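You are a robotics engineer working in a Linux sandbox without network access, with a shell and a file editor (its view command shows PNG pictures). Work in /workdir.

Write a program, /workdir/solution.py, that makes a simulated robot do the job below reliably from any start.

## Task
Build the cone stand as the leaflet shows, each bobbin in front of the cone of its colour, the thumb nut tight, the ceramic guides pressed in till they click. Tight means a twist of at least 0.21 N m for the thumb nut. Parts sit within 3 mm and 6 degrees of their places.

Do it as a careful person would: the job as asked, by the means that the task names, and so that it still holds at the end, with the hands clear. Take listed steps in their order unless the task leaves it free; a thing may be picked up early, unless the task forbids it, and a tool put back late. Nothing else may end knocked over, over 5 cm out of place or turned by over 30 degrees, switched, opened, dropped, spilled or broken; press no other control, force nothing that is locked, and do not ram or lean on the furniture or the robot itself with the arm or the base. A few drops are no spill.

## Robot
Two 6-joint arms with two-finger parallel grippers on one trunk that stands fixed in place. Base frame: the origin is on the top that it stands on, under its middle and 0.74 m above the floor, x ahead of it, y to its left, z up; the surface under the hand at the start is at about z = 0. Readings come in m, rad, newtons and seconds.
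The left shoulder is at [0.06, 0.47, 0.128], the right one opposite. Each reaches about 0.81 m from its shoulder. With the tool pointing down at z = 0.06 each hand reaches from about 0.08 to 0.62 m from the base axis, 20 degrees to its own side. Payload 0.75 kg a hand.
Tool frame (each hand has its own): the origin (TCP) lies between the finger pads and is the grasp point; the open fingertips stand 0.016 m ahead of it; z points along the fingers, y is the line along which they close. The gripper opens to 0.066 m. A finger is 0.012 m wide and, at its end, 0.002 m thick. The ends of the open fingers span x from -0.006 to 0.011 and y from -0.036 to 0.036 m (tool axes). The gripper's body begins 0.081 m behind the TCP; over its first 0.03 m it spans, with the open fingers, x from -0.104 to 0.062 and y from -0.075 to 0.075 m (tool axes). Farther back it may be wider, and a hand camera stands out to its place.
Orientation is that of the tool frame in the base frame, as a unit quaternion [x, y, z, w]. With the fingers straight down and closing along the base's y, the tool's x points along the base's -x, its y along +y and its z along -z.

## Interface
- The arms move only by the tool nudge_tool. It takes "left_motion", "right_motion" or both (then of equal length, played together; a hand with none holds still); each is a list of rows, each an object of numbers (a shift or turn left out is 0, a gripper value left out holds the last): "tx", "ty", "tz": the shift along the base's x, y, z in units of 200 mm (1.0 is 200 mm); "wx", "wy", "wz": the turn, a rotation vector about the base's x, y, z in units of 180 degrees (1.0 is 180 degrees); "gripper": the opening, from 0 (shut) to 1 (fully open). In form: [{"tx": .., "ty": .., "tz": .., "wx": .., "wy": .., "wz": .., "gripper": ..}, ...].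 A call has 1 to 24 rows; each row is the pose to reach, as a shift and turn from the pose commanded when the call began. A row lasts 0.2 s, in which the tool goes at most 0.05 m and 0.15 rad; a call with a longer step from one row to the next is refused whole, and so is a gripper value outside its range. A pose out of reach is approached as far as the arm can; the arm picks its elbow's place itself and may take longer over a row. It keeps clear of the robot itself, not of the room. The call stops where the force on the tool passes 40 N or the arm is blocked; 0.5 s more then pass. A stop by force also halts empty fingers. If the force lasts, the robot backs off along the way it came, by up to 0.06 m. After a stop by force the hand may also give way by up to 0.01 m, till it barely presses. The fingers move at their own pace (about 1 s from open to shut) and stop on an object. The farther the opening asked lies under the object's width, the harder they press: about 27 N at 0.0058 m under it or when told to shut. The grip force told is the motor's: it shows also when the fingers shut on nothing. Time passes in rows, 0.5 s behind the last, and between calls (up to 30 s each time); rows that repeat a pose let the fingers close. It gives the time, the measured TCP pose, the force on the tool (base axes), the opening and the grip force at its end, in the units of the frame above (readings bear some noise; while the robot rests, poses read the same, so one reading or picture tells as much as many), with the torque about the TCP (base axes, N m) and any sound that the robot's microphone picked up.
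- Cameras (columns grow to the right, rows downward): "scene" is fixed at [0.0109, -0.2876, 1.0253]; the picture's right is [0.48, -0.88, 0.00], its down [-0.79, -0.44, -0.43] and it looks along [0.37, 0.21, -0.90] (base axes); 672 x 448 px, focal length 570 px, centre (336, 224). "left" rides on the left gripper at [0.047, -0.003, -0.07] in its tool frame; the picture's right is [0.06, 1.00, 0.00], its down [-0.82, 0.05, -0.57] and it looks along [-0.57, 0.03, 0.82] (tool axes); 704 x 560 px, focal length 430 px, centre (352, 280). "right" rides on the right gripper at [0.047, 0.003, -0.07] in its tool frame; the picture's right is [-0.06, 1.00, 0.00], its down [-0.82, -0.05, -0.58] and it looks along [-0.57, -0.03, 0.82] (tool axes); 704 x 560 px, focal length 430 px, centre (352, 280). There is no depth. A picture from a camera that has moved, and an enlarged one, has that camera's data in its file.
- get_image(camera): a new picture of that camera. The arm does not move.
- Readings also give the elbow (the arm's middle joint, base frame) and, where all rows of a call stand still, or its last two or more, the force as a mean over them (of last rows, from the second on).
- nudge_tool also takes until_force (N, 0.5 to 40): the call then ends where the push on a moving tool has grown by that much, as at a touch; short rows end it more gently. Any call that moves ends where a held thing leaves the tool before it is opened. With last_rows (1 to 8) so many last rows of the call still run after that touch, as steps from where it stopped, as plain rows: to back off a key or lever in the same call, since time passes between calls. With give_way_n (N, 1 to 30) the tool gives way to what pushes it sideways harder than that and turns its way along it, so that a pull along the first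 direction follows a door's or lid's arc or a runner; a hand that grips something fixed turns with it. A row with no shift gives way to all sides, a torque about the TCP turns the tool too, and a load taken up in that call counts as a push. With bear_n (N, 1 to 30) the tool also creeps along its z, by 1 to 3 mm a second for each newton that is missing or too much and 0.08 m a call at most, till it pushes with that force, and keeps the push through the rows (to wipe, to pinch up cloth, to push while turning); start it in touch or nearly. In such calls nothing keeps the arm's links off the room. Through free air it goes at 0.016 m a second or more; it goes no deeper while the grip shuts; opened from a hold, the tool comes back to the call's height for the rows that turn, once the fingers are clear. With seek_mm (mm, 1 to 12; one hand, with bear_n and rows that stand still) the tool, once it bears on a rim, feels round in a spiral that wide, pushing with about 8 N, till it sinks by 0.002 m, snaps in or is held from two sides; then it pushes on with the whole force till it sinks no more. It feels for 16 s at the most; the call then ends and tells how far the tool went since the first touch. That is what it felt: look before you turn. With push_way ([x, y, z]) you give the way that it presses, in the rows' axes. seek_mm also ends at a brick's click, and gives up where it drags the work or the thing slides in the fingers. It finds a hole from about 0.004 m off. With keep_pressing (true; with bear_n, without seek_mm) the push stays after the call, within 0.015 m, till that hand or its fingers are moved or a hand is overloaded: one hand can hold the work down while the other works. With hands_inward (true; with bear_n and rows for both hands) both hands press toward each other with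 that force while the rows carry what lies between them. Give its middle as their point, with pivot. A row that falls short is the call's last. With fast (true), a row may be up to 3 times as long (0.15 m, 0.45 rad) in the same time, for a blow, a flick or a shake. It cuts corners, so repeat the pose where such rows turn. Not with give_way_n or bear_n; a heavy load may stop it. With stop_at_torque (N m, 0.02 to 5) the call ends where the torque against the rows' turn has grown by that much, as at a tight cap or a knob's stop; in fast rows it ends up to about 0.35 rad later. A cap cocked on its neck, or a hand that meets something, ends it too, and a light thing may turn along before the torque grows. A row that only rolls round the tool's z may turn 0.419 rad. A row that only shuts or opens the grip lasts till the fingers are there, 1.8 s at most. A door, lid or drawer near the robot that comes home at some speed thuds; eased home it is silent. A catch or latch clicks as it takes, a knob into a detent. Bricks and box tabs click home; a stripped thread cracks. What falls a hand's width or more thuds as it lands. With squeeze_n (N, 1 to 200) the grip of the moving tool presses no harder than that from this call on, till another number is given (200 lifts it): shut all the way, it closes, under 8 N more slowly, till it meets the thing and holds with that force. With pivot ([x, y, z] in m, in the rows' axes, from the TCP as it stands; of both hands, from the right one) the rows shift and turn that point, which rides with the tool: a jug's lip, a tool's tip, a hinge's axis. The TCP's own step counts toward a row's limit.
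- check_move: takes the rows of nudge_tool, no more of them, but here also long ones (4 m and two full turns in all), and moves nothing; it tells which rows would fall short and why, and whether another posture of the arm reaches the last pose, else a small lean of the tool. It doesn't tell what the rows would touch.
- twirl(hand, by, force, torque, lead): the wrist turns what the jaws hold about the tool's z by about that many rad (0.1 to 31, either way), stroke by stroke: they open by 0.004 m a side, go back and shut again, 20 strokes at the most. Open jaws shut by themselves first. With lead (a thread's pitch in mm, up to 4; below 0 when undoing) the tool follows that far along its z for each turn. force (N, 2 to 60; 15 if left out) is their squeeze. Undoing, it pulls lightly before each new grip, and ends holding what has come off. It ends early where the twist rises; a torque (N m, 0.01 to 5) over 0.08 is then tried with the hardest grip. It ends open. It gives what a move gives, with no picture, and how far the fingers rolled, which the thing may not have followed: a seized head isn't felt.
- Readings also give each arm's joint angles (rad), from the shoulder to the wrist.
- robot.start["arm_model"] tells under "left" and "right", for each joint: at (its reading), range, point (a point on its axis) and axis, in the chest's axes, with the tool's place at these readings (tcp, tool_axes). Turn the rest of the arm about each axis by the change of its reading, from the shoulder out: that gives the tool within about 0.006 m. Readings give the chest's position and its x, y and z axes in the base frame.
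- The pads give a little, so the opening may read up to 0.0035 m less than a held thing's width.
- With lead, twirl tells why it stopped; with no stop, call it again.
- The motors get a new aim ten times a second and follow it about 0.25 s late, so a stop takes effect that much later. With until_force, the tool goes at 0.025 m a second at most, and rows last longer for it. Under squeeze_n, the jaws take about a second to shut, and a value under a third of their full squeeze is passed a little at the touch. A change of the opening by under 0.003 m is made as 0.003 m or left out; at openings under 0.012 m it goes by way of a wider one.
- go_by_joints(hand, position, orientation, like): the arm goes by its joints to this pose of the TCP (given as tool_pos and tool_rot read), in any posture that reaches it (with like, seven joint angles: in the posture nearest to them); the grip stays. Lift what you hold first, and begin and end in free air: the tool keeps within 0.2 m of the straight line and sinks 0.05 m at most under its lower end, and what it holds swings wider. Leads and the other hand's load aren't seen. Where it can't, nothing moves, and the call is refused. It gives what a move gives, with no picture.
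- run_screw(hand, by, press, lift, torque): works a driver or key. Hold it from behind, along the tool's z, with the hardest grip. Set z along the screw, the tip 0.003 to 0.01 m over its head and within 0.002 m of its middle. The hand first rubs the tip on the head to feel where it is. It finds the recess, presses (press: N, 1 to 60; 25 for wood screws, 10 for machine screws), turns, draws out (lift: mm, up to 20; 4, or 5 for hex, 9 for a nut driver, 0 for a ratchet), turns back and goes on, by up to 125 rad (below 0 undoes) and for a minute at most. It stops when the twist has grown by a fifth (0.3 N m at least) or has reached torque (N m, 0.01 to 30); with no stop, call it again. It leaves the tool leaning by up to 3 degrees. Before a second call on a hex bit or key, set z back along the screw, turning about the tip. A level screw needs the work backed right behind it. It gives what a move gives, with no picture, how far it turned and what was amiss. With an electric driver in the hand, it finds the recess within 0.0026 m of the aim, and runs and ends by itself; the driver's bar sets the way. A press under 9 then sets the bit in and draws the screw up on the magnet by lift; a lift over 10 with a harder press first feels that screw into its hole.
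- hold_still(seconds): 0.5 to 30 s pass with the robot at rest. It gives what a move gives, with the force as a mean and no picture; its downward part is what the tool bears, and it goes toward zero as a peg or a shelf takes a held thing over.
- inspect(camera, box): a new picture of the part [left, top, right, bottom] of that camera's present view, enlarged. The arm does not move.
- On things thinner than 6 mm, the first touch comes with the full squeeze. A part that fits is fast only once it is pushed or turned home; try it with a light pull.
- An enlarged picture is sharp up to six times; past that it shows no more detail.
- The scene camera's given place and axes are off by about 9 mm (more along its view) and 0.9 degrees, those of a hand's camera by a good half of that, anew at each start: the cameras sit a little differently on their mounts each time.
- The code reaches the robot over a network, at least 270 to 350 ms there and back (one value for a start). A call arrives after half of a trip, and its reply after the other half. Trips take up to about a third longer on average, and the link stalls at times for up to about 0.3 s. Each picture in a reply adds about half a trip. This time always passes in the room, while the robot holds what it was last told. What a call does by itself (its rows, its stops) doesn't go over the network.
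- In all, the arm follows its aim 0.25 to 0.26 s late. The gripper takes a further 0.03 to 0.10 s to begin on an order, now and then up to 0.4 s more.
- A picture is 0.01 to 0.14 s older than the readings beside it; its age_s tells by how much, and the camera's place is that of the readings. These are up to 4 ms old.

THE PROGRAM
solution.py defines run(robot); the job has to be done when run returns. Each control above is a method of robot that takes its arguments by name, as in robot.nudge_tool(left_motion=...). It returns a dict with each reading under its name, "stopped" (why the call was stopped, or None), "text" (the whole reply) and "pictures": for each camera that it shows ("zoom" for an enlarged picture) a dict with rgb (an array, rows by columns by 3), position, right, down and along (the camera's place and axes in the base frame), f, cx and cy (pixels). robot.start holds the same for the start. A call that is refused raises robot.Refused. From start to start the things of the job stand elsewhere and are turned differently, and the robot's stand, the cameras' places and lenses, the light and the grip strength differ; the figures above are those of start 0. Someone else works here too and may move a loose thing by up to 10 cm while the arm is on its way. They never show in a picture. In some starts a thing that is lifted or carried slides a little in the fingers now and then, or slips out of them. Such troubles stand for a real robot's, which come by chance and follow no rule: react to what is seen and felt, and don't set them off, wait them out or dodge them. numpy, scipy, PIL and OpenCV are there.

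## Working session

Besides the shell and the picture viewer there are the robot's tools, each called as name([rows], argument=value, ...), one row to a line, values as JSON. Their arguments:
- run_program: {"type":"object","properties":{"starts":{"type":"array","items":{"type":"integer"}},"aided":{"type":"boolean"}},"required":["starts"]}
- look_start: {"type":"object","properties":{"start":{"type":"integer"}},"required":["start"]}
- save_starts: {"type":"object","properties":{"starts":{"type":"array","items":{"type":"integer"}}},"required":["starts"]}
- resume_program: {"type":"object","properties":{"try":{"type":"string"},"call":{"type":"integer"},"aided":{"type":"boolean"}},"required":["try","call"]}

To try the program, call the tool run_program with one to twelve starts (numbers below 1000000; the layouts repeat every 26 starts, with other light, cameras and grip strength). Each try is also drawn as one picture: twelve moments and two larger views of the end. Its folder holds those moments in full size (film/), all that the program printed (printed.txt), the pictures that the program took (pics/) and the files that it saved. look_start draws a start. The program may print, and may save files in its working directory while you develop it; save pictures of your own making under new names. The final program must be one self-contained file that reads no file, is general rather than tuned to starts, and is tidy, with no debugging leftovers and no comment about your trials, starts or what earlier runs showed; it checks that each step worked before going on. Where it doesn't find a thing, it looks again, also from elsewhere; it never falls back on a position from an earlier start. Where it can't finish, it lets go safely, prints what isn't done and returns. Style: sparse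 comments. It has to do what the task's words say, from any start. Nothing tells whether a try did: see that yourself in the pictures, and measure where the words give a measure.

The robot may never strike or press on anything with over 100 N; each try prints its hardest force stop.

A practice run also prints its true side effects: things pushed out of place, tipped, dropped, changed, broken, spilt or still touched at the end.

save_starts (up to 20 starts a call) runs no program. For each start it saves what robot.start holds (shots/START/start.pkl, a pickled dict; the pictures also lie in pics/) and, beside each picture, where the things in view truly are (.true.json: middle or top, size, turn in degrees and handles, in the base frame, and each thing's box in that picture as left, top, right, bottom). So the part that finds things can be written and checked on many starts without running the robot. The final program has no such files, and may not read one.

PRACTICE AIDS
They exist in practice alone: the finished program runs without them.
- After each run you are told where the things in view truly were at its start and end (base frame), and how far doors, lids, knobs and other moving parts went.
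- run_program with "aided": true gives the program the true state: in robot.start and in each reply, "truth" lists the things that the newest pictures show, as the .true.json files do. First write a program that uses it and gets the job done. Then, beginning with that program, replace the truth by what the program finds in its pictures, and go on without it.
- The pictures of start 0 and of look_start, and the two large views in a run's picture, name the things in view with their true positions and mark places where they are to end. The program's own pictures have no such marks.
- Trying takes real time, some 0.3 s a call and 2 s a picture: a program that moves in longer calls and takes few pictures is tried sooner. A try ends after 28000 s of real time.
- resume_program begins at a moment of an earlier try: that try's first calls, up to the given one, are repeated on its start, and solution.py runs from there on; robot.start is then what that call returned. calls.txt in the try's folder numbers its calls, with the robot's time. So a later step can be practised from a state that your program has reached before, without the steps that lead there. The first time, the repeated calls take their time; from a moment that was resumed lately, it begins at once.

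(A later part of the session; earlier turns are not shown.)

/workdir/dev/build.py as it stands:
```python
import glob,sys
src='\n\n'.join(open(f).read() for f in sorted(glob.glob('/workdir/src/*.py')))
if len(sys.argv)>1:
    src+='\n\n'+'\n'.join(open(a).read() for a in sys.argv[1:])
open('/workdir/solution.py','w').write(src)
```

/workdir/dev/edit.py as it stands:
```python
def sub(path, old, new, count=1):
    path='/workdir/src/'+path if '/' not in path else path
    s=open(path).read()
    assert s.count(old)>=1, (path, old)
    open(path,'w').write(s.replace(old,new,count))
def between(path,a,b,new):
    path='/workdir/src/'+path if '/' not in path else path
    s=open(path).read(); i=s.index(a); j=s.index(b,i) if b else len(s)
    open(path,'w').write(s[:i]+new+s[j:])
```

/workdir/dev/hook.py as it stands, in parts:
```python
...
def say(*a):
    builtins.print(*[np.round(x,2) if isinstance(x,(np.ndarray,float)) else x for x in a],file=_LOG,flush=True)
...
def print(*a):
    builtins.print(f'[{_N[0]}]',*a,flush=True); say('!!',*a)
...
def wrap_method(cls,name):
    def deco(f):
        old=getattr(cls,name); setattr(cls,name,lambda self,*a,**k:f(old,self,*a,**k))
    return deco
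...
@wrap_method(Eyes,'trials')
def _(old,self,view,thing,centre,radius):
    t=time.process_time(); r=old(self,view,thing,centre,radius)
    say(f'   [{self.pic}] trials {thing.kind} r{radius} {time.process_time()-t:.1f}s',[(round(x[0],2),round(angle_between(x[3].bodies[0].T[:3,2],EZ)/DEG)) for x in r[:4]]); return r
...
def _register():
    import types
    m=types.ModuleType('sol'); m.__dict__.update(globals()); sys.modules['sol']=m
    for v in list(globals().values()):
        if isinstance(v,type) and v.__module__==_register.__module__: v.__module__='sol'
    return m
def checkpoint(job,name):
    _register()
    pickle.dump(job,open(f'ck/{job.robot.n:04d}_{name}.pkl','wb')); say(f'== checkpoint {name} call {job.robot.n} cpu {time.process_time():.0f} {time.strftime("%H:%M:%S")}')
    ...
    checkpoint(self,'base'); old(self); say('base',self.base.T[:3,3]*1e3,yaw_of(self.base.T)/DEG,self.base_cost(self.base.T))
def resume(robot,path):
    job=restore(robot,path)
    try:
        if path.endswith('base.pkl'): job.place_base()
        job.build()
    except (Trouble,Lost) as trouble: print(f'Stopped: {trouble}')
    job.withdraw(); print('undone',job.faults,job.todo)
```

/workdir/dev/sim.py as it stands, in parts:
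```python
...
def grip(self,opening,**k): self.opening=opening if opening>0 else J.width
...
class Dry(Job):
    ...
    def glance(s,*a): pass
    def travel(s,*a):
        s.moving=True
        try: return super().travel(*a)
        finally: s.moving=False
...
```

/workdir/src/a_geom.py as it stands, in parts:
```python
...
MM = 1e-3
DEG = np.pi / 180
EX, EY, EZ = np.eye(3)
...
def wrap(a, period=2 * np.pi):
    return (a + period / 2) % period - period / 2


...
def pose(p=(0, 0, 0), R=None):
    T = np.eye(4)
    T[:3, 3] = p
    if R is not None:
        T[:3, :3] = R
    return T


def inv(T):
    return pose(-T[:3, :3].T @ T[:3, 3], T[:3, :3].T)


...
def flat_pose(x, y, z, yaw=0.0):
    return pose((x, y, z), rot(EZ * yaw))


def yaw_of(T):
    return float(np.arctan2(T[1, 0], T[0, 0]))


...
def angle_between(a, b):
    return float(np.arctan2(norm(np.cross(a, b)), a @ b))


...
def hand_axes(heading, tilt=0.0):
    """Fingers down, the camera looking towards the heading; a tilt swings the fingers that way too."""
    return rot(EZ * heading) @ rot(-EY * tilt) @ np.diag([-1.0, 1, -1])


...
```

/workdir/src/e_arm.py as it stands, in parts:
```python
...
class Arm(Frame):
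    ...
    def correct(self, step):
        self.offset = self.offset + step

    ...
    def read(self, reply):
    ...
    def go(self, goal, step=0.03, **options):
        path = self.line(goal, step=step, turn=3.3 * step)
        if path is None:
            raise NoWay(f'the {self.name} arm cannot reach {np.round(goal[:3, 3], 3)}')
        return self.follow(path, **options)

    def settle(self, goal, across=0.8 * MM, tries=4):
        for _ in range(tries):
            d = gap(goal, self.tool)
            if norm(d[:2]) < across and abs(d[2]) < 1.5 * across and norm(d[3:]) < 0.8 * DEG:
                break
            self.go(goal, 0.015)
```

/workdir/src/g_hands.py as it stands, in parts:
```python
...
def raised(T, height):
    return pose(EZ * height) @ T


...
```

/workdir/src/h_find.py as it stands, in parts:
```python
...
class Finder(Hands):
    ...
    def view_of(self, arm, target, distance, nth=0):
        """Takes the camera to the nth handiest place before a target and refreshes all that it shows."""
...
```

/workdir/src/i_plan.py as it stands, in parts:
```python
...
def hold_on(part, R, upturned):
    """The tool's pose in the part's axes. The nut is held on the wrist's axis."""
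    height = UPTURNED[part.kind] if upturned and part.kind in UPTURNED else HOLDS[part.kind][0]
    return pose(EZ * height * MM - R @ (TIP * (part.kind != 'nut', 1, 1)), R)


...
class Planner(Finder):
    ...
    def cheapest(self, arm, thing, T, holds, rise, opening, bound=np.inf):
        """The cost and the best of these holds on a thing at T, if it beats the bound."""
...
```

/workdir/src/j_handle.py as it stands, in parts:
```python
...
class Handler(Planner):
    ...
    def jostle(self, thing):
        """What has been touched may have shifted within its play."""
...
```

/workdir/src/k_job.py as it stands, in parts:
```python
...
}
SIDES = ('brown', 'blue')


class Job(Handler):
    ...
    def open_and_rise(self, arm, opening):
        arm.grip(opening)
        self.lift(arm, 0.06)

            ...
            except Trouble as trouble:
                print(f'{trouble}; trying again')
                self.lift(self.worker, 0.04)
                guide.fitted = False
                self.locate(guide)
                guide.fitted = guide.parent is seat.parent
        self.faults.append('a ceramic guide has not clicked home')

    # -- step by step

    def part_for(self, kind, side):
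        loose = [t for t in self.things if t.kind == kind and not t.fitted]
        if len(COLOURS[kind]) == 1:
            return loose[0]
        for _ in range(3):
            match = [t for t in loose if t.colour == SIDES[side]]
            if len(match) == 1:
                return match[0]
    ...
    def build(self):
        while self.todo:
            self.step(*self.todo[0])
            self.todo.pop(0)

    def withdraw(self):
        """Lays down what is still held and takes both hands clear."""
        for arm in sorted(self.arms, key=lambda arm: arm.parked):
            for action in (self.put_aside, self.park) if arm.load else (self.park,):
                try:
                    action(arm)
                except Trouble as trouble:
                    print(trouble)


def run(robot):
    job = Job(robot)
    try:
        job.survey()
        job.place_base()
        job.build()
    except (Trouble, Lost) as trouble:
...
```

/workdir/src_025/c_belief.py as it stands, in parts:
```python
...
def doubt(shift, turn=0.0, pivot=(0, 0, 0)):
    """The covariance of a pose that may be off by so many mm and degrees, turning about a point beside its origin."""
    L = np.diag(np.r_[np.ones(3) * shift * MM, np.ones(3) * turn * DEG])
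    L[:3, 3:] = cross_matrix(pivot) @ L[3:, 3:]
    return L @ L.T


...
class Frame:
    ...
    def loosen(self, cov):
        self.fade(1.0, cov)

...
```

```bash
cd /workdir; cat > /tmp/e2.py <<'EOF'
exec(open('dev/edit.py').read())
sub('k_job.py','''    # -- step by step
''','''    def square_up(self):
        """The mast has play in its socket; a pinch of the flat fingertips sets the guide arm square with the base."""
        arm, bar = self.right, self.placed['guide arm', 0]
        holds = [pose(EX * x * MM) @ hold_on(bar, hand_axes(heading * DEG, tilt * DEG), False)
                 for x in (-39, 39) for heading in (0, 180) for tilt in (0, 10)]
        for nth in range(3):
            self.jostle(bar)
            view = self.view_of(arm, bar.middle, 0.2, nth)
            if not view or bar not in view.shown:
                continue
            skew = wrap(yaw_of(inv(self.base.T) @ bar.T), np.pi)
            square = bar.T @ flat_pose(0, 0, 0, -skew)
            hold = self.cheapest(arm, bar, square, holds, 0.035, 0.04)[1]
            if abs(skew) < 1.2 * DEG or hold is None:
                return
            self.travel(arm, raised(square @ hold, 0.035), 0.04)
            self.glance(arm, bar)
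            tool = bar.T @ flat_pose(0, 0, 0, -skew) @ hold
            arm.go(tool, 0.012)
            arm.settle(tool)
            arm.grip(0, squeeze_n=10)
            self.open_and_rise(arm, 0.04)
            bar.parent.correct(np.r_[np.zeros(5), -skew / 2])
            bar.parent.loosen(doubt(0, (0, 0, 2)))

    # -- step by step
''')
sub('k_job.py','''            self.todo.pop(0)

''','''            self.todo.pop(0)
        self.square_up()
        self.audit()

    def audit(self):
        """Looks once more at all that shows on the finished stand."""
        shown = []
        for (kind, side), part in reversed(self.placed.items()):
            for nth in () if kind in ('spindle', 'dish', 'felt', 'holder', 'washer') else (0, 3, 6):
                view = part not in shown and self.view_of(self.right, part.middle, 0.22, nth)
                shown += view.shown if view else []
                if part in shown:
                    break
            else:
                if kind not in ('spindle', 'dish', 'felt', 'holder', 'washer'):
                    self.faults.append(f'{kind} {side + 1} does not show in its place')

''')
between('k_job.py','    def audit(self):','    def withdraw','''    def audit(self):
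        """Looks once more at all that shows on the finished stand."""
        unseen = {part: f'{kind} {side + 1}' for (kind, side), part in self.placed.items() if kind not in COVERED}
        for nth in (0, 3, 6):
            for part in reversed(list(unseen)):
                view = part in unseen and self.view_of(self.right, part.middle, 0.22, nth)
                for thing in view.shown if view else []:
                    unseen.pop(thing, None)
        self.faults += [f'{name} does not show in its place' for name in unseen.values()]

''')
sub('k_job.py',"SIDES = ('brown', 'blue')\n","SIDES = ('brown', 'blue')\nCOVERED = ('spindle', 'dish', 'felt', 'holder', 'washer')\n")
sub('/workdir/dev/hook.py','''def _(old,self,view,thing,centre,radius):
    t=time.process_time(); r=old(self,view,thing,centre,radius)''','''def _(old,self,view,thing,centre,radius,*a):
    t=time.process_time(); r=old(self,view,thing,centre,radius,*a)''')
sub('/workdir/dev/hook.py','''def resume(robot,path):''','''@wrap_method(Job,'square_up')
def _(old,self):
    checkpoint(self,'square'); old(self)
@wrap_method(Job,'view_of')
def _(old,self,*a,**k):
    v=old(self,*a,**k)
    if not getattr(self,'todo',1): print('skew %.1f'%(wrap(yaw_of(inv(self.base.T)@self.placed['guide arm',0].T),np.pi)/DEG))
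    return v
@wrap_method(Job,'audit')
def _(old,self):
    old(self); checkpoint(self,'end')
    for (kind,side),p in self.placed.items():
        d=inv(self.base.T)@p.T; say('final',kind,side,np.round(d[:3,3]*1e3,1),'tilt %.1f yaw %.1f'%(angle_between(d[:3,2],EZ)/DEG,yaw_of(d)/DEG))
@wrap_method(Handler,'glance')
def _(old,self,arm,thing,*a):
    try: old(self,arm,thing,*a)
    except Trouble:
        _register(); pickle.dump(self,open(f'ck/{self.robot.n:04d}_failed.pkl','wb')); raise
def resume(robot,path):''')
EOF
python3 /tmp/e2.py; export OMP_NUM_THREADS=1; python3 dev/build.py dev/hook.py; head -5 dev/vis.py; (python3 dev/sim.py n 0 0 1 2 3 4 5 6 7 8 9 10 11 12 > /tmp/s1.txt 2>&1 &  python3 dev/sim.py n 0 13 14 15 16 17 18 19 20 21 22 23 24 25 > /tmp/s2.txt 2>&1; wait); cut -c1-260 /tmp/s1.txt /tmp/s2.txt
```

```text
import sys,pickle,time,glob,json
for f in sorted(glob.glob('/workdir/src/*.py')): exec(compile(open(f).read(),f,'exec'))
np.set_printoptions(linewidth=200,suppress=True,precision=2)
def overlay(view,bodies,scale=1,fit=None,crop=None,gamma=0.8,text=None):
    im=(255*(view.rgb[:,:,::-1]/255.)**gamma).astype(np.uint8)
0 24s slide160 c0.59 bob-15 bob8 spi15 spi23 dis15 dis30 fel15 fel23 hol15 hol23 con23 con30 mas-0 gui8 was8 nut-0 gui-0 gui8
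1 25s slide160 c0.59 bob15 bob8 spi23 spi15 dis30 dis15 fel23 fel15 hol23 hol15 con30 con23 mas-0 gui8 was8 nut-0 gui8 gui-0
2 25s slide168 c0.57 bob8 bob-0 spi15 spi15 dis23 dis23 fel23 fel15 hol23 hol98>lie(7s) hol60 con23 con23 mas-0 gui-0 was8 nut-0 gui-0 gui8
3 23s slide304 slide112 c0.57 bob15 bob8 spi15 spi15 dis23 dis30 fel23 fel23 hol23 hol23 con23 con23 mas-0 gui8 was8 nut-0 gui8 gui-0
4 26s slide224 c0.59 bob8 bob8 spi15 spi23 dis23 dis30 fel15 fel23 hol23 hol30 con23 con30 mas-0 gui-0 was8 nut-0 gui-0 gui8
5 23s slide152 c0.59 bob-0 bob8 spi15 spi23 dis23 dis23 fel15 fel23 hol23 hol60* con23 con30 mas-0 gui-0 was-0 nut-0 gui-0 gui8
6 32s slide128 c0.57 bob8 bob-0 spi15 spi15 dis23 dis23 fel23 fel23 hol98>lie(8s) hol60 hol23 con23 con23 mas-0 gui8 was8 nut-0 gui-0 gui8
7 24s slide256 c0.64 bob8 bob-0 spi23 spi15 dis30 dis8 fel23 fel-0 hol30 hol-0 con30 con-0 mas-0 gui-0 was8 nut-0 gui-0 gui23
8 21s slide152 c0.62 bob8 bob8 spi-0 spi23 dis8 dis30 fel-0 fel30 hol60 hol30 con8 con38 mas-0 gui8 was8 nut-0 gui15 gui-0
9 24s slide232 c0.59 bob8 bob-0 spi-0 spi23 dis8 dis23 fel8 fel23 hol8 hol23 con15 con30 mas-0 gui8 was8 nut-0 gui23 gui-0
10 24s slide240 c0.63 bob15 bob8 spi8 spi23 dis8 dis30 fel-0 fel23 hol-0 hol30 con-0 con30 mas-0 gui8 was8 nut-0 gui23 gui-0
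11 19s slide144 c0.59 bob8 bob8 spi15 spi23 dis15 dis23 fel15 fel23 hol60 hol23 con23 con30 mas-0 gui8 was8 nut-0 gui-0 gui8
12 20s slide192 c0.60 bob15 bob8 spi23 spi15 dis30 dis15 fel23 fel15 hol30 hol15 con30 con23 mas-0 gui-0 was-0 nut-0 gui8 gui-0
13 22s slide152 c0.57 bob15 bob8 spi15 spi15 dis23 dis23 fel23 fel23 hol23 hol23 con23 con23 mas-0 gui8 was8 nut-0 gui8 gui-0
14 23s slide160 c0.57 bob8 bob8 spi15 spi15 dis23 dis23 fel23 fel23 hol23 hol23 con23 con23 mas-0 gui-0 was8 nut-0 gui-0 gui8
15 21s slide224 c0.57 bob15 bob8 spi15 spi15 dis23 dis23 fel23 fel23 hol23 hol23 con23 con23 mas-0 gui-0 was-0 nut-0 gui-0 gui8
16 16s slide112 c0.57 bob15 bob-0 spi15 spi15 dis15 dis23 fel15 fel23 hol23 hol23 con23 con30 mas-0 gui8 was8 nut-0 gui15 gui-0
17 24s slide128 c0.62 bob8 bob8 spi-0 spi30 dis8 dis30 fel-0 fel30 hol-0 hol30 con8 con38 mas-0 gui-0 was8 nut-0 gui8 gui-0
18 24s slide152 c0.58 bob15 bob8 spi15 spi15 dis23 dis23 fel23 fel15 hol23 hol23 con30 con23 mas-0 gui8 was8 nut-0 gui8 gui-0
19 23s slide192 c0.62 bob15 bob8 spi-0 spi23 dis8 dis30 fel-0 fel30 hol-0 hol60 con8 con30 mas-0 gui8 was8 nut-0 gui15 gui-0
20 26s slide280 c0.59 bob8 bob8 spi8 spi23 dis8 dis30 fel8 fel23 hol15 hol30 con15 con30 mas-0 gui8 was8 nut-0 gui-0 gui8
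21 24s slide128 c0.62 bob-0 bob15 spi30 spi-0 dis30 dis-0 fel30 fel-0 hol30 hol-0 con38 con8 mas-0 gui8 was8 nut-0 gui-0 gui15
22 30s slide128 c0.57 bob15 bob8 spi15 spi15 dis23 dis23 fel23 fel23 hol-113>lie(6s) hol60 hol23 con23 con23 mas-0 gui8 was8 nut-0 gui8 gui-0
23 24s slide120 slide288 c0.57 bob8 bob8 spi15 spi15 dis23 dis23 fel23 fel23 hol23 hol23 con23 con23 mas-0 gui-0 was8 nut-0 gui-0 gui8
24 24s slide168 c0.60 bob15 bob8 spi23 spi23 dis30 dis23 fel30 fel23 hol60 hol23 con30 con23 mas-0 gui-0 was8 nut-0 gui8 gui-0
25 19s slide192 c0.59 bob15 bob8 spi23 spi15 dis30 dis15 fel23 fel8 hol30 hol15 con30 con15 mas-0 gui-0 was-0 nut-0 gui8 gui-0
```

```bash
cd /workdir; python3 dev/build.py dev/hook.py; python3 -c "import ast;ast.parse(open('solution.py').read())"; rm -rf src_027; cp -r src src_027
```

```text
(no output)
```

run_program(starts=[130,131,133,134,139,141,143,144,145,147,148,150])

```text
start 130: the program ran to its end; ended at 1442 s after 658 calls; force stops 0; side effects: none; picture: runs/027_start130/film.png
truly, at the start (base frame, m): cone stand base middle [0.331, -0.147, 0.021], turned 31.0 degrees; square mast middle [0.448, -0.493, 0.121], turned -92.0 degrees; spindle middle [0.331, 0.044, 0.062], turned 81.0 degrees; cone dish middle [0.358, 0.217, 0.015], turned 81.0 degrees; felt pad middle [0.261, 0.127, 0.02], turned 81.0 degrees; cone holder middle [0.26, 0.252, 0.027], turned 110.0 degrees; brown thread cone middle [0.428, 0.115, 0.05], turned 81.0 degrees; large brown bobbin middle [0.391, -0.52, 0.015], turned 176.0 degrees; spindle middle [0.411, 0.032, 0.062], turned 81.0 degrees; cone dish middle [0.344, 0.128, 0.015], turned 81.0 degrees; felt pad middle [0.25, 0.05, 0.02], turned 81.0 degrees; cone holder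 middle [0.275, 0.192, 0.027], turned 81.0 degrees; blue thread cone middle [0.442, 0.204, 0.05], turned 81.0 degrees; large blue bobbin middle [0.375, -0.45, 0.015], turned 88.0 degrees; guide arm middle [0.301, -0.417, 0.022], turned -92.0 degrees; thick washer middle [0.446, -0.418, 0.019], turned 88.0 degrees
truly, at the end (base frame, m): cone stand base middle [0.233, -0.079, 0.021], turned 0.0 degrees; square mast middle [0.233, -0.069, 0.126], turned 1.0 degrees; cone dish middle [0.301, -0.069, 0.037], turned 116.0 degrees; felt pad middle [0.302, -0.069, 0.039], turned 122.0 degrees; brown thread cone middle [0.165, -0.069, 0.083], turned 18.0 degrees; large brown bobbin middle [0.207, -0.124, 0.02], turned -6.0 degrees; spindle middle [0.301, -0.068, 0.067], turned 60.0 degrees; cone dish middle [0.165, -0.07, 0.037], turned 2.0 degrees; felt pad middle [0.165, -0.07, 0.039], turned 31.0 degrees; blue thread cone middle [0.301, -0.068, 0.083], turned 97.0 degrees; large blue bobbin middle [0.259, -0.124, 0.02], turned 133.0 degrees; guide arm middle [0.233, -0.069, 0.218], turned 177.0 degrees; thick washer middle [0.233, -0.069, 0.225], turned 97.0 degrees; thumb nut middle [0.233, -0.069, 0.236], turned 51.0 degrees; ceramic thread guide middle [0.301, -0.073, 0.224], turned 121.0 degrees; ceramic thread guide middle [0.165, -0.065, 0.224], turned 68.0 degrees
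[545] twist 0.26
[624] skew -4.5
[632] skew -4.2
[644] skew -3.7
[655] skew -3.6
[657] skew -3.5
[658] The cone stand is built.

start 131: the program ran to its end; ended at 1362 s after 651 calls; force stops 0; side effects: none; picture: runs/027_start131/film.png
truly, at the start (base frame, m): cone stand base middle [0.346, -0.155, 0.021], turned -151.0 degrees; square mast middle [0.457, -0.477, 0.121], turned -85.0 degrees; spindle middle [0.353, 0.057, 0.062], turned 87.0 degrees; cone dish middle [0.361, 0.232, 0.015], turned 87.0 degrees; felt pad middle [0.274, 0.133, 0.02], turned 87.0 degrees; cone holder middle [0.284, 0.255, 0.027], turned 87.0 degrees; brown thread cone middle [0.442, 0.138, 0.05], turned 87.0 degrees; large brown bobbin middle [0.383, -0.498, 0.015], turned 95.0 degrees; spindle middle [0.433, 0.053, 0.062], turned 87.0 degrees; cone dish middle [0.357, 0.142, 0.015], turned 87.0 degrees; felt pad middle [0.271, 0.055, 0.02], turned 87.0 degrees; cone holder middle [0.417, 0.199, 0.027], turned 3.0 degrees; blue thread cone middle [0.466, 0.261, 0.05], turned -20.0 degrees; large blue bobbin middle [0.379, -0.444, 0.015], turned 95.0 degrees; guide arm middle [0.302, -0.42, 0.022], turned -85.0 degrees; thick washer middle [0.446, -0.403, 0.019], turned 95.0 degrees
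truly, at the end (base frame, m): cone stand base middle [0.225, -0.059, 0.021], turned 178.0 degrees; square mast middle [0.225, -0.069, 0.126], turned 0.0 degrees; cone dish middle [0.157, -0.067, 0.037], turned 21.0 degrees; felt pad middle [0.157, -0.066, 0.039], turned 140.0 degrees; brown thread cone middle [0.291, -0.071, 0.083], turned 26.0 degrees; spindle middle [0.156, -0.067, 0.067], turned 9.0 degrees; cone dish middle [0.292, -0.072, 0.037], turned -22.0 degrees; felt pad middle [0.292, -0.072, 0.039], turned 127.0 degrees; cone holder middle [0.292, -0.072, 0.06], turned -84.0 degrees; blue thread cone middle [0.154, -0.066, 0.083], turned -136.0 degrees; large blue bobbin middle [0.201, -0.013, 0.02], turned 149.0 degrees; guide arm middle [0.225, -0.069, 0.218], turned 176.0 degrees; thick washer middle [0.225, -0.069, 0.225], turned 148.0 degrees; thumb nut middle [0.225, -0.069, 0.236], turned 93.0 degrees; ceramic thread guide middle [0.157, -0.065, 0.224], turned 155.0 degrees; ceramic thread guide middle [0.293, -0.074, 0.224], turned 142.0 degrees
[197] the spindle does not go in; trying again
[550] twist 0.33
[621] skew -3.9
[630] skew -1.8
[640] skew -1.8
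[650] skew -1.5
[651] The cone stand is built.

start 133: the program ran to its end; ended at 1295 s after 610 calls; force stops 0; side effects: none; picture: runs/027_start133/film.png
truly, at the start (base frame, m): cone stand base middle [0.403, -0.111, 0.021], turned -95.0 degrees; square mast middle [0.445, -0.459, 0.121], turned -90.0 degrees; spindle middle [0.342, 0.103, 0.062], turned 91.0 degrees; cone dish middle [0.338, 0.278, 0.015], turned 91.0 degrees; felt pad middle [0.258, 0.173, 0.02], turned 91.0 degrees; cone holder middle [0.231, 0.306, 0.027], turned -141.0 degrees; brown thread cone middle [0.425, 0.19, 0.05], turned 91.0 degrees; large brown bobbin middle [0.37, -0.474, 0.015], turned 90.0 degrees; spindle middle [0.422, 0.105, 0.062], turned 91.0 degrees; cone dish middle [0.34, 0.188, 0.015], turned 91.0 degrees; felt pad middle [0.26, 0.095, 0.02], turned 91.0 degrees; cone holder middle [0.278, 0.245, 0.027], turned 64.0 degrees; blue thread cone middle [0.423, 0.28, 0.05], turned 91.0 degrees; large blue bobbin middle [0.37, -0.419, 0.015], turned 90.0 degrees; guide arm middle [0.295, -0.389, 0.022], turned -90.0 degrees; thick washer middle [0.44, -0.384, 0.019], turned 90.0 degrees
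truly, at the end (base frame, m): cone stand base middle [0.233, -0.07, 0.021], turned -154.0 degrees; square mast middle [0.237, -0.079, 0.126], turned -62.0 degrees; cone dish middle [0.176, -0.109, 0.037], turned 92.0 degrees; brown thread cone middle [0.3, -0.047, 0.083], turned 42.0 degrees; large brown bobbin middle [0.237, -0.018, 0.02], turned 96.0 degrees; spindle middle [0.176, -0.108, 0.067], turned 59.0 degrees; cone dish middle [0.299, -0.049, 0.037], turned 6.0 degrees; felt pad middle [0.299, -0.05, 0.039], turned 22.0 degrees; blue thread cone middle [0.177, -0.109, 0.083], turned -12.0 degrees; large blue bobbin middle [0.19, -0.041, 0.02], turned 151.0 degrees; guide arm middle [0.237, -0.079, 0.218], turned -155.0 degrees; thumb nut middle [0.237, -0.079, 0.236], turned -76.0 degrees; ceramic thread guide middle [0.175, -0.107, 0.224], turned 142.0 degrees; ceramic thread guide middle [0.299, -0.051, 0.224], turned 74.0 degrees; flannel middle [0.296, 0.445, 0.021], its own corners [[0.317, 0.434, 0.001], [0.221, 0.467, 0.001], [0.352, 0.372, 0.029], [0.426, 0.388, 0.005]], 25% lying open; mast parts board middle [0.361, -0.389, 0.02], turned -90.0 degrees
[524] twist 0.35
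[597] skew -3.3
[607] skew -1.1
[609] skew -1.2
[609] skew -1.2
[609] skew -1.2
[609] skew -1.2
[609] skew -1.2
[609] skew -1.2
[609] skew -1.2
[610] Not done: bobbin 1 does not show in its place; bobbin 2 does not show in its place

start 134: the program ran to its end; ended at 1223 s after 599 calls; force stops 0; side effects: none; picture: runs/027_start134/film.png
truly, at the start (base frame, m): cone stand base middle [0.37, -0.153, 0.021], turned 44.0 degrees; square mast middle [0.444, -0.499, 0.121], turned -93.0 degrees; spindle middle [0.355, 0.04, 0.062], turned 90.0 degrees; cone dish middle [0.355, 0.215, 0.015], turned 90.0 degrees; felt pad middle [0.273, 0.112, 0.02], turned 90.0 degrees; cone holder middle [0.277, 0.235, 0.027], turned 90.0 degrees; brown thread cone middle [0.454, 0.091, 0.05], turned -65.0 degrees; large brown bobbin middle [0.368, -0.51, 0.015], turned 87.0 degrees; spindle middle [0.435, 0.04, 0.062], turned 90.0 degrees; cone dish middle [0.355, 0.125, 0.015], turned 90.0 degrees; felt pad middle [0.273, 0.034, 0.02], turned 90.0 degrees; cone holder middle [0.277, 0.178, 0.027], turned 90.0 degrees; blue thread cone middle [0.44, 0.215, 0.05], turned 90.0 degrees; large blue bobbin middle [0.371, -0.455, 0.015], turned 87.0 degrees; guide arm middle [0.298, -0.421, 0.022], turned -93.0 degrees; thick washer middle [0.443, -0.424, 0.019], turned 87.0 degrees
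truly, at the end (base frame, m): cone stand base middle [0.21, -0.089, 0.021], turned 8.0 degrees; square mast middle [0.209, -0.08, 0.126], turned 8.0 degrees; cone dish middle [0.275, -0.07, 0.037], turned 106.0 degrees; felt pad middle [0.276, -0.07, 0.039], turned 138.0 degrees; brown thread cone middle [0.141, -0.09, 0.083], turned -108.0 degrees; large brown bobbin middle [0.19, -0.137, 0.02], turned -172.0 degrees; spindle middle [0.276, -0.07, 0.067], turned 69.0 degrees; cone dish middle [0.141, -0.089, 0.037], turned 124.0 degrees; felt pad middle [0.142, -0.089, 0.039], turned 83.0 degrees; blue thread cone middle [0.273, -0.07, 0.083], turned 86.0 degrees; large blue bobbin middle [0.242, -0.13, 0.02], turned 133.0 degrees; guide arm middle [0.208, -0.079, 0.218], turned -173.0 degrees; thick washer middle [0.209, -0.079, 0.225], turned 141.0 degrees; thumb nut middle [0.209, -0.08, 0.236], turned 85.0 degrees; ceramic thread guide middle [0.276, -0.071, 0.224], turned 116.0 degrees; ceramic thread guide middle [0.141, -0.088, 0.224], turned 147.0 degrees
[515] twist 0.28
[585] skew -1.2
[594] skew -1.0
[596] skew -0.9
[598] skew -1.0
[599] The cone stand is built.

start 139: the program ran to its end; ended at 1112 s after 350 calls; force stops 0; side effects: none; picture: runs/027_start139/film.png
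truly, at the start (base frame, m): cone stand base middle [0.342, -0.068, 0.021], turned -92.0 degrees; square mast middle [0.435, -0.4, 0.121], turned -90.0 degrees; spindle middle [0.335, 0.144, 0.062], turned 75.0 degrees; cone dish middle [0.391, 0.345, 0.015], turned 173.0 degrees; felt pad middle [0.274, 0.234, 0.02], turned 75.0 degrees; cone holder middle [0.31, 0.352, 0.027], turned 75.0 degrees; brown thread cone middle [0.439, 0.204, 0.05], turned 75.0 degrees; large brown bobbin middle [0.36, -0.415, 0.015], turned 90.0 degrees; spindle middle [0.412, 0.123, 0.062], turned 75.0 degrees; cone dish middle [0.357, 0.226, 0.015], turned 75.0 degrees; felt pad middle [0.254, 0.159, 0.02], turned 75.0 degrees; cone holder middle [0.295, 0.297, 0.027], turned 75.0 degrees; blue thread cone middle [0.462, 0.291, 0.05], turned 75.0 degrees; large blue bobbin middle [0.374, -0.354, 0.015], turned 128.0 degrees; guide arm middle [0.285, -0.33, 0.022], turned -90.0 degrees; thick washer middle [0.43, -0.325, 0.019], turned 90.0 degrees
truly, at the end (base frame, m): cone stand base middle [0.224, -0.062, 0.021], turned -163.0 degrees; square mast middle [0.435, -0.4, 0.121], turned -90.0 degrees; spindle middle [0.292, -0.052, 0.067], turned 58.0 degrees; cone dish middle [0.391, 0.345, 0.015], turned 173.0 degrees; felt pad middle [0.274, 0.235, 0.02], turned 75.0 degrees; cone holder middle [0.31, 0.353, 0.027], turned 75.0 degrees; brown thread cone middle [0.438, 0.204, 0.05], turned 75.0 degrees; large brown bobbin middle [0.236, -0.012, 0.02], turned 101.0 degrees; spindle middle [0.162, -0.092, 0.067], turned 49.0 degrees; cone dish middle [0.248, -0.022, 0.025], turned 116.0 degrees; felt pad middle [0.253, 0.16, 0.02], turned 75.0 degrees; cone holder middle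 [0.295, 0.298, 0.027], turned 75.0 degrees; blue thread cone middle [0.462, 0.291, 0.05], turned 75.0 degrees; large blue bobbin middle [0.186, -0.027, 0.02], turned -156.0 degrees; guide arm middle [0.285, -0.33, 0.022], turned -90.0 degrees; thick washer middle [0.43, -0.325, 0.019], turned 90.0 degrees
[223] >> nudge_tool stopped in row 7 (left hand): the held thing left the tool; the commanded p None
[223] the dish slipped in the fingers; trying again
[254] the fingers closed to 0 mm on the dish; trying again
[269] the fingers closed to 0 mm on the dish; trying again
[290] the fingers closed to 0 mm on the dish; trying again
[301] the fingers closed to 0 mm on the dish; trying again
[321] the dish does not show where it should be; trying again
[333] no free way for the right hand; trying again
[338] the left hand did not get where it was sent (out of reach); trying again
[342] the left hand did not get where it was sent (out of reach); trying again
[346] the left hand did not get where it was sent (out of reach); trying again
[348] Stopped: the dish could not be fitted
[349] the left hand did not get where it was sent (out of reach)
[350] Not done: dish 1 is not fitted; dish 2 is not fitted; felt 1 is not fitted; felt 2 is not fitted; holder 1 is not fitted; holder 2 is not fitted; cone 1 is not fitted; cone 2 is not fitted; mast 1 is not fitted; guide arm 1 is not fitted; washer 1 is not fitted; nut 1 is not fitted; guide 1 is not fitted; guide 2 is not fitted

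start 141: the program ran to its end; ended at 1176 s after 591 calls; force stops 0; side effects: none; picture: runs/027_start141/film.png
truly, at the start (base frame, m): cone stand base middle [0.35, -0.132, 0.021], turned 9.0 degrees; square mast middle [0.435, -0.492, 0.121], turned -82.0 degrees; spindle middle [0.349, 0.04, 0.062], turned 91.0 degrees; cone dish middle [0.347, 0.215, 0.015], turned 91.0 degrees; felt pad middle [0.266, 0.111, 0.02], turned 91.0 degrees; cone holder middle [0.265, 0.28, 0.011], turned -176.0 degrees; brown thread cone middle [0.433, 0.126, 0.05], turned 91.0 degrees; large brown bobbin middle [0.363, -0.517, 0.015], turned 98.0 degrees; spindle middle [0.429, 0.041, 0.062], turned 91.0 degrees; cone dish middle [0.348, 0.125, 0.015], turned 91.0 degrees; felt pad middle [0.267, 0.033, 0.02], turned 91.0 degrees; cone holder middle [0.288, 0.187, 0.027], turned -17.0 degrees; blue thread cone middle [0.432, 0.216, 0.05], turned 91.0 degrees; large blue bobbin middle [0.355, -0.463, 0.015], turned 98.0 degrees; guide arm middle [0.277, -0.443, 0.022], turned -82.0 degrees; thick washer middle [0.42, -0.418, 0.019], turned 98.0 degrees
truly, at the end (base frame, m): cone stand base middle [0.235, -0.085, 0.021], turned 8.0 degrees; square mast middle [0.233, -0.075, 0.126], turned 8.0 degrees; spindle middle [0.166, -0.084, 0.067], turned 84.0 degrees; cone dish middle [0.301, -0.066, 0.037], turned -17.0 degrees; cone holder middle [0.301, -0.066, 0.06], turned -36.0 degrees; brown thread cone middle [0.165, -0.085, 0.083], turned 26.0 degrees; large brown bobbin middle [0.215, -0.133, 0.02], turned -171.0 degrees; spindle middle [0.301, -0.066, 0.067], turned 82.0 degrees; cone dish middle [0.166, -0.084, 0.037], turned -9.0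 degrees; blue thread cone middle [0.299, -0.065, 0.083], turned 109.0 degrees; large blue bobbin middle [0.267, -0.126, 0.02], turned 143.0 degrees; guide arm middle [0.233, -0.075, 0.218], turned 7.0 degrees; thick washer middle [0.234, -0.075, 0.225], turned 165.0 degrees; thumb nut middle [0.233, -0.075, 0.236], turned 123.0 degrees; ceramic thread guide middle [0.301, -0.066, 0.224], turned -137.0 degrees; ceramic thread guide middle [0.166, -0.083, 0.224], turned 167.0 degrees
[103] the fingers do not get round the spindle; trying again
[514] twist 0.30
[584] skew -0.9
[586] skew -0.9
[588] skew -1.0
[590] skew -1.1
[591] The cone stand is built.

start 143: the program ran to its end; ended at 1172 s after 578 calls; force stops 0; side effects: none; picture: runs/027_start143/film.png
truly, at the start (base frame, m): cone stand base middle [0.37, -0.066, 0.021], turned -178.0 degrees; square mast middle [0.436, -0.397, 0.121], turned -93.0 degrees; spindle middle [0.355, 0.14, 0.062], turned 90.0 degrees; cone dish middle [0.355, 0.315, 0.015], turned 90.0 degrees; felt pad middle [0.273, 0.212, 0.02], turned 90.0 degrees; cone holder middle [0.246, 0.354, 0.027], turned -127.0 degrees; brown thread cone middle [0.44, 0.225, 0.05], turned 90.0 degrees; large brown bobbin middle [0.361, -0.409, 0.015], turned 87.0 degrees; spindle middle [0.435, 0.14, 0.062], turned 90.0 degrees; cone dish middle [0.355, 0.225, 0.015], turned 90.0 degrees; felt pad middle [0.273, 0.134, 0.02], turned 90.0 degrees; cone holder middle [0.277, 0.278, 0.027], turned 90.0 degrees; blue thread cone middle [0.44, 0.315, 0.05], turned 90.0 degrees; large blue bobbin middle [0.363, -0.354, 0.015], turned 87.0 degrees; guide arm middle [0.29, -0.32, 0.022], turned -93.0 degrees; thick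 washer middle [0.435, -0.322, 0.019], turned 87.0 degrees
truly, at the end (base frame, m): cone stand base middle [0.231, -0.057, 0.021], turned -172.0 degrees; square mast middle [0.232, -0.067, 0.126], turned 10.0 degrees; cone dish middle [0.164, -0.077, 0.037], turned 97.0 degrees; cone holder middle [0.164, -0.076, 0.06], turned 117.0 degrees; brown thread cone middle [0.298, -0.056, 0.083], turned 26.0 degrees; spindle middle [0.165, -0.076, 0.067], turned 58.0 degrees; cone dish middle [0.299, -0.057, 0.037], turned 6.0 degrees; felt pad middle [0.299, -0.056, 0.039], turned 34.0 degrees; cone holder middle [0.299, -0.057, 0.06], turned 125.0 degrees; blue thread cone middle [0.165, -0.077, 0.083], turned -4.0 degrees; guide arm middle [0.232, -0.067, 0.218], turned -172.0 degrees; thumb nut middle [0.232, -0.067, 0.236], turned 71.0 degrees; ceramic thread guide middle [0.165, -0.076, 0.224], turned 127.0 degrees; ceramic thread guide middle [0.299, -0.058, 0.224], turned 122.0 degrees; flannel middle [0.296, 0.495, 0.021], its own corners [[0.317, 0.484, 0.001], [0.221, 0.517, 0.001], [0.352, 0.422, 0.029], [0.426, 0.438, 0.005]], 25% lying open; mast parts board middle [0.356, -0.325, 0.02], turned -93.0 degrees
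[496] twist 0.30
[566] skew -2.1
[575] skew -0.7
[577] skew -0.8
[578] The cone stand is built.

start 144: the program ran to its end; ended at 1315 s after 625 calls; force stops 0; side effects: none; picture: runs/027_start144/film.png
truly, at the start (base frame, m): cone stand base middle [0.31, -0.004, 0.021], turned 51.0 degrees; square mast middle [0.435, -0.35, 0.121], turned -90.0 degrees; spindle middle [0.345, 0.189, 0.062], turned 86.0 degrees; cone dish middle [0.356, 0.364, 0.015], turned 86.0 degrees; felt pad middle [0.267, 0.266, 0.02], turned 86.0 degrees; cone holder middle [0.272, 0.408, 0.027], turned 132.0 degrees; brown thread cone middle [0.435, 0.269, 0.05], turned 86.0 degrees; large brown bobbin middle [0.36, -0.365, 0.015], turned 90.0 degrees; spindle middle [0.425, 0.184, 0.062], turned 86.0 degrees; cone dish middle [0.35, 0.274, 0.015], turned 86.0 degrees; felt pad middle [0.263, 0.189, 0.02], turned 86.0 degrees; cone holder middle [0.276, 0.332, 0.027], turned 86.0 degrees; blue thread cone middle [0.441, 0.359, 0.05], turned 86.0 degrees; large blue bobbin middle [0.36, -0.31, 0.015], turned 90.0 degrees; guide arm middle [0.285, -0.28, 0.022], turned -90.0 degrees; thick washer middle [0.43, -0.275, 0.019], turned 90.0 degrees
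truly, at the end (base frame, m): cone stand base middle [0.212, -0.075, 0.021], turned 25.0 degrees; square mast middle [0.208, -0.065, 0.126], turned 26.0 degrees; cone dish middle [0.27, -0.037, 0.037], turned 62.0 degrees; felt pad middle [0.269, -0.037, 0.039], turned 132.0 degrees; cone holder middle [0.27, -0.036, 0.06], turned 8.0 degrees; brown thread cone middle [0.149, -0.093, 0.083], turned -40.0 degrees; large brown bobbin middle [0.208, -0.127, 0.02], turned 93.0 degrees; spindle middle [0.27, -0.036, 0.067], turned 38.0 degrees; cone dish middle [0.147, -0.094, 0.037], turned -22.0 degrees; felt pad middle [0.147, -0.093, 0.039], turned -9.0 degrees; blue thread cone middle [0.27, -0.034, 0.083], turned 72.0 degrees; large blue bobbin middle [0.255, -0.105, 0.02], turned 130.0 degrees; guide arm middle [0.208, -0.066, 0.218], turned -156.0 degrees; thick washer middle [0.208, -0.066, 0.225], turned 113.0 degrees; thumb nut middle [0.208, -0.065, 0.236], turned 74.0 degrees; ceramic thread guide middle [0.27, -0.038, 0.224], turned 112.0 degrees
[530] twist 0.30
[599] skew -2.6
[608] skew -1.4
[618] skew -0.8
[620] skew -1.1
[622] skew -1.1
[624] skew -1.1
[625] The cone stand is built.

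start 145: the program ran to its end; ended at 1429 s after 680 calls; force stops 0; side effects: none; picture: runs/027_start145/film.png
truly, at the start (base frame, m): cone stand base middle [0.314, -0.116, 0.021], turned -23.0 degrees; square mast middle [0.453, -0.441, 0.121], turned -69.0 degrees; spindle middle [0.355, 0.09, 0.062], turned 90.0 degrees; cone dish middle [0.355, 0.265, 0.015], turned 90.0 degrees; felt pad middle [0.273, 0.162, 0.02], turned 90.0 degrees; cone holder middle [0.277, 0.285, 0.027], turned 90.0 degrees; brown thread cone middle [0.44, 0.175, 0.05], turned 90.0 degrees; large brown bobbin middle [0.397, -0.467, 0.015], turned 45.0 degrees; spindle middle [0.435, 0.09, 0.062], turned 90.0 degrees; cone dish middle [0.355, 0.175, 0.015], turned 90.0 degrees; felt pad middle [0.273, 0.084, 0.02], turned 90.0 degrees; cone holder middle [0.277, 0.228, 0.027], turned 90.0 degrees; blue thread cone middle [0.44, 0.265, 0.05], turned 90.0 degrees; large blue bobbin middle [0.369, -0.43, 0.015], turned 111.0 degrees; guide arm middle [0.288, -0.428, 0.022], turned -69.0 degrees; thick washer middle [0.422, -0.373, 0.019], turned 111.0 degrees
truly, at the end (base frame, m): cone stand base middle [0.213, -0.076, 0.021], turned 8.0 degrees; square mast middle [0.211, -0.066, 0.126], turned 10.0 degrees; cone dish middle [0.279, -0.057, 0.037], turned 77.0 degrees; felt pad middle [0.279, -0.057, 0.039], turned 13.0 degrees; brown thread cone middle [0.145, -0.074, 0.083], turned 26.0 degrees; large brown bobbin middle [0.194, -0.125, 0.02], turned -146.0 degrees; spindle middle [0.279, -0.056, 0.067], turned 71.0 degrees; cone dish middle [0.144, -0.076, 0.037], turned 10.0 degrees; felt pad middle [0.144, -0.076, 0.039], turned 75.0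 degrees; blue thread cone middle [0.28, -0.054, 0.083], turned 102.0 degrees; large blue bobbin middle [0.245, -0.117, 0.02], turned 148.0 degrees; guide arm middle [0.211, -0.066, 0.218], turned 8.0 degrees; thick washer middle [0.211, -0.066, 0.225], turned 110.0 degrees; thumb nut middle [0.211, -0.066, 0.236], turned 140.0 degrees; ceramic thread guide middle [0.279, -0.057, 0.224], turned 148.0 degrees; ceramic thread guide middle [0.144, -0.075, 0.224], turned 173.0 degrees
[578] twist 0.34
[663] skew -2.2
[675] skew -0.5
[677] skew -0.5
[679] skew -0.5
[680] The cone stand is built.

start 147: the program ran to its end; ended at 3789 s after 884 calls; force stops 0; side effects: none; picture: runs/027_start147/film.png
truly, at the start (base frame, m): cone stand base middle [0.313, -0.063, 0.021], turned -54.0 degrees; square mast middle [0.435, -0.4, 0.121], turned -90.0 degrees; spindle middle [0.355, 0.14, 0.062], turned 90.0 degrees; cone dish middle [0.355, 0.315, 0.015], turned 90.0 degrees; felt pad middle [0.273, 0.212, 0.02], turned 90.0 degrees; cone holder middle [0.277, 0.335, 0.027], turned 90.0 degrees; brown thread cone middle [0.44, 0.225, 0.05], turned 90.0 degrees; large brown bobbin middle [0.36, -0.415, 0.015], turned 90.0 degrees; spindle middle [0.435, 0.14, 0.062], turned 90.0 degrees; cone dish middle [0.355, 0.225, 0.015], turned 90.0 degrees; felt pad middle [0.273, 0.134, 0.02], turned 90.0 degrees; cone holder middle [0.296, 0.284, 0.027], turned 109.0 degrees; blue thread cone middle [0.44, 0.315, 0.05], turned 90.0 degrees; large blue bobbin middle [0.36, -0.36, 0.015], turned 90.0 degrees; guide arm middle [0.285, -0.33, 0.022], turned -90.0 degrees; thick washer middle [0.43, -0.325, 0.019], turned 90.0 degrees
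truly, at the end (base frame, m): cone stand base middle [0.324, -0.064, 0.021], turned -36.0 degrees; square mast middle [0.33, -0.056, 0.126], turned -37.0 degrees; cone dish middle [0.384, -0.096, 0.037], turned 133.0 degrees; brown thread cone middle [0.275, -0.016, 0.083], turned 56.0 degrees; large brown bobbin middle [0.276, -0.085, 0.02], turned 174.0 degrees; cone dish middle [0.275, -0.016, 0.037], turned 69.0 degrees; blue thread cone middle [0.383, -0.098, 0.083], turned 63.0 degrees; large blue bobbin middle [0.317, -0.116, 0.02], turned 24.0 degrees; guide arm middle [0.33, -0.056, 0.219], turned -41.0 degrees; thumb nut middle [0.33, -0.056, 0.24], turned 125.0 degrees; ceramic thread guide middle [0.348, -0.282, 0.017], turned 179.0 degrees; ceramic thread guide middle [0.358, -0.306, 0.019], turned 90.0 degrees; flannel middle [0.296, 0.495, 0.021], its own corners [[0.317, 0.484, 0.001], [0.221, 0.517, 0.001], [0.352, 0.422, 0.029], [0.426, 0.438, 0.005]], 25% lying open; mast parts board middle [0.352, -0.331, 0.02], turned -90.0 degrees; spindle parts board middle [0.354, 0.231, 0.016], turned -90.0 degrees
[667] the nut does not show where it should be; trying again
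[671] the nut does not show where it should be; trying again
[675] the nut does not show where it should be; trying again
[677] the nut does not show where it should be; trying again
[883] Stopped: the nut is nowhere to be seen
[884] Not done: nut 1 is not fitted; guide 1 is not fitted; guide 2 is not fitted

start 148: the program ran to its end; ended at 1227 s after 617 calls; force stops 0; side effects: none; picture: runs/027_start148/film.png
truly, at the start (base frame, m): cone stand base middle [0.363, -0.111, 0.021], turned 180.0 degrees; square mast middle [0.436, -0.391, 0.121], turned -79.0 degrees; spindle middle [0.316, 0.131, 0.062], turned 74.0 degrees; cone dish middle [0.363, 0.299, 0.015], turned 74.0 degrees; felt pad middle [0.256, 0.222, 0.02], turned 74.0 degrees; cone holder middle [0.294, 0.339, 0.027], turned 74.0 degrees; brown thread cone middle [0.421, 0.189, 0.05], turned 74.0 degrees; large brown bobbin middle [0.365, -0.42, 0.015], turned 101.0 degrees; spindle middle [0.393, 0.109, 0.062], turned 74.0 degrees; cone dish middle [0.339, 0.212, 0.015], turned 74.0 degrees; felt pad middle [0.235, 0.147, 0.02], turned 74.0 degrees; cone holder middle [0.278, 0.285, 0.027], turned 74.0 degrees; blue thread cone middle [0.445, 0.276, 0.05], turned 74.0 degrees; large blue bobbin middle [0.355, -0.366, 0.015], turned 101.0 degrees; guide arm middle [0.275, -0.351, 0.022], turned -79.0 degrees; thick washer middle [0.416, -0.318, 0.019], turned 101.0 degrees
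truly, at the end (base frame, m): cone stand base middle [0.231, -0.058, 0.021], turned -165.0 degrees; square mast middle [0.233, -0.068, 0.126], turned 16.0 degrees; cone dish middle [0.168, -0.085, 0.037], turned 89.0 degrees; felt pad middle [0.168, -0.085, 0.039], turned -12.0 degrees; brown thread cone middle [0.3, -0.049, 0.083], turned -5.0 degrees; large brown bobbin middle [0.244, -0.008, 0.02], turned 108.0 degrees; spindle middle [0.168, -0.085, 0.067], turned 16.0 degrees; cone dish middle [0.299, -0.05, 0.037], turned -10.0 degrees; felt pad middle [0.299, -0.05, 0.039], turned 4.0 degrees; blue thread cone middle [0.169, -0.086, 0.083], turned 64.0 degrees; large blue bobbin middle [0.194, -0.022, 0.02], turned 142.0 degrees; guide arm middle [0.234, -0.068, 0.218], turned -166.0 degrees; thick washer middle [0.234, -0.068, 0.225], turned 146.0 degrees; thumb nut middle [0.233, -0.068, 0.236], turned 126.0 degrees; ceramic thread guide middle [0.168, -0.084, 0.224], turned 135.0 degrees; ceramic thread guide middle [0.3, -0.051, 0.224], turned -166.0 degrees
[533] twist 0.27
[602] skew -1.5
[614] skew -0.7
[616] skew -0.8
[617] The cone stand is built.

start 150: the program ran to its end; ended at 1565 s after 698 calls; force stops 0; side effects: none; picture: runs/027_start150/film.png
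truly, at the start (base frame, m): cone stand base middle [0.394, -0.05, 0.021], turned -57.0 degrees; square mast middle [0.465, -0.399, 0.121], turned -84.0 degrees; spindle middle [0.347, 0.156, 0.062], turned 85.0 degrees; cone dish middle [0.362, 0.33, 0.015], turned 85.0 degrees; felt pad middle [0.272, 0.235, 0.02], turned 85.0 degrees; cone holder middle [0.286, 0.357, 0.027], turned 85.0 degrees; brown thread cone middle [0.439, 0.233, 0.05], turned 85.0 degrees; large brown bobbin middle [0.392, -0.422, 0.015], turned 96.0 degrees; spindle middle [0.427, 0.149, 0.062], turned 85.0 degrees; cone dish middle [0.354, 0.241, 0.015], turned 85.0 degrees; felt pad middle [0.265, 0.157, 0.02], turned 85.0 degrees; cone holder middle [0.281, 0.3, 0.027], turned 85.0 degrees; blue thread cone middle [0.447, 0.323, 0.05], turned 85.0 degrees; large blue bobbin middle [0.386, -0.368, 0.015], turned 96.0 degrees; guide arm middle [0.308, -0.346, 0.022], turned -84.0 degrees; thick washer middle [0.452, -0.325, 0.019], turned 96.0 degrees
truly, at the end (base frame, m): cone stand base middle [0.227, -0.082, 0.021], turned 15.0 degrees; square mast middle [0.225, -0.072, 0.126], turned 17.0 degrees; cone dish middle [0.291, -0.055, 0.037], turned -27.0 degrees; brown thread cone middle [0.158, -0.089, 0.083], turned 2.0 degrees; large brown bobbin middle [0.214, -0.132, 0.02], turned 177.0 degrees; spindle middle [0.291, -0.055, 0.067], turned 72.0 degrees; cone dish middle [0.159, -0.089, 0.037], turned -28.0 degrees; felt pad middle [0.159, -0.089, 0.039], turned -15.0 degrees; blue thread cone middle [0.29, -0.053, 0.083], turned 64.0 degrees; large blue bobbin middle [0.264, -0.119, 0.02], turned 135.0 degrees; guide arm middle [0.225, -0.072, 0.218], turned -166.0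 degrees; thumb nut middle [0.225, -0.072, 0.236], turned 107.0 degrees; ceramic thread guide middle [0.291, -0.055, 0.224], turned -161.0 degrees; ceramic thread guide middle [0.159, -0.089, 0.224], turned 98.0 degrees; flannel middle [0.296, 0.495, 0.021], its own corners [[0.317, 0.485, 0.001], [0.221, 0.517, 0.001], [0.352, 0.422, 0.029], [0.426, 0.438, 0.005]], 25% lying open; mast parts board middle [0.373, -0.34, 0.02], turned -84.0 degrees
[597] twist 0.31
[671] skew -2.7
[682] skew -1.4
[691] skew -0.6
[693] skew -0.6
[695] skew -0.6
[697] skew -0.6
[698] The cone stand is built.
```

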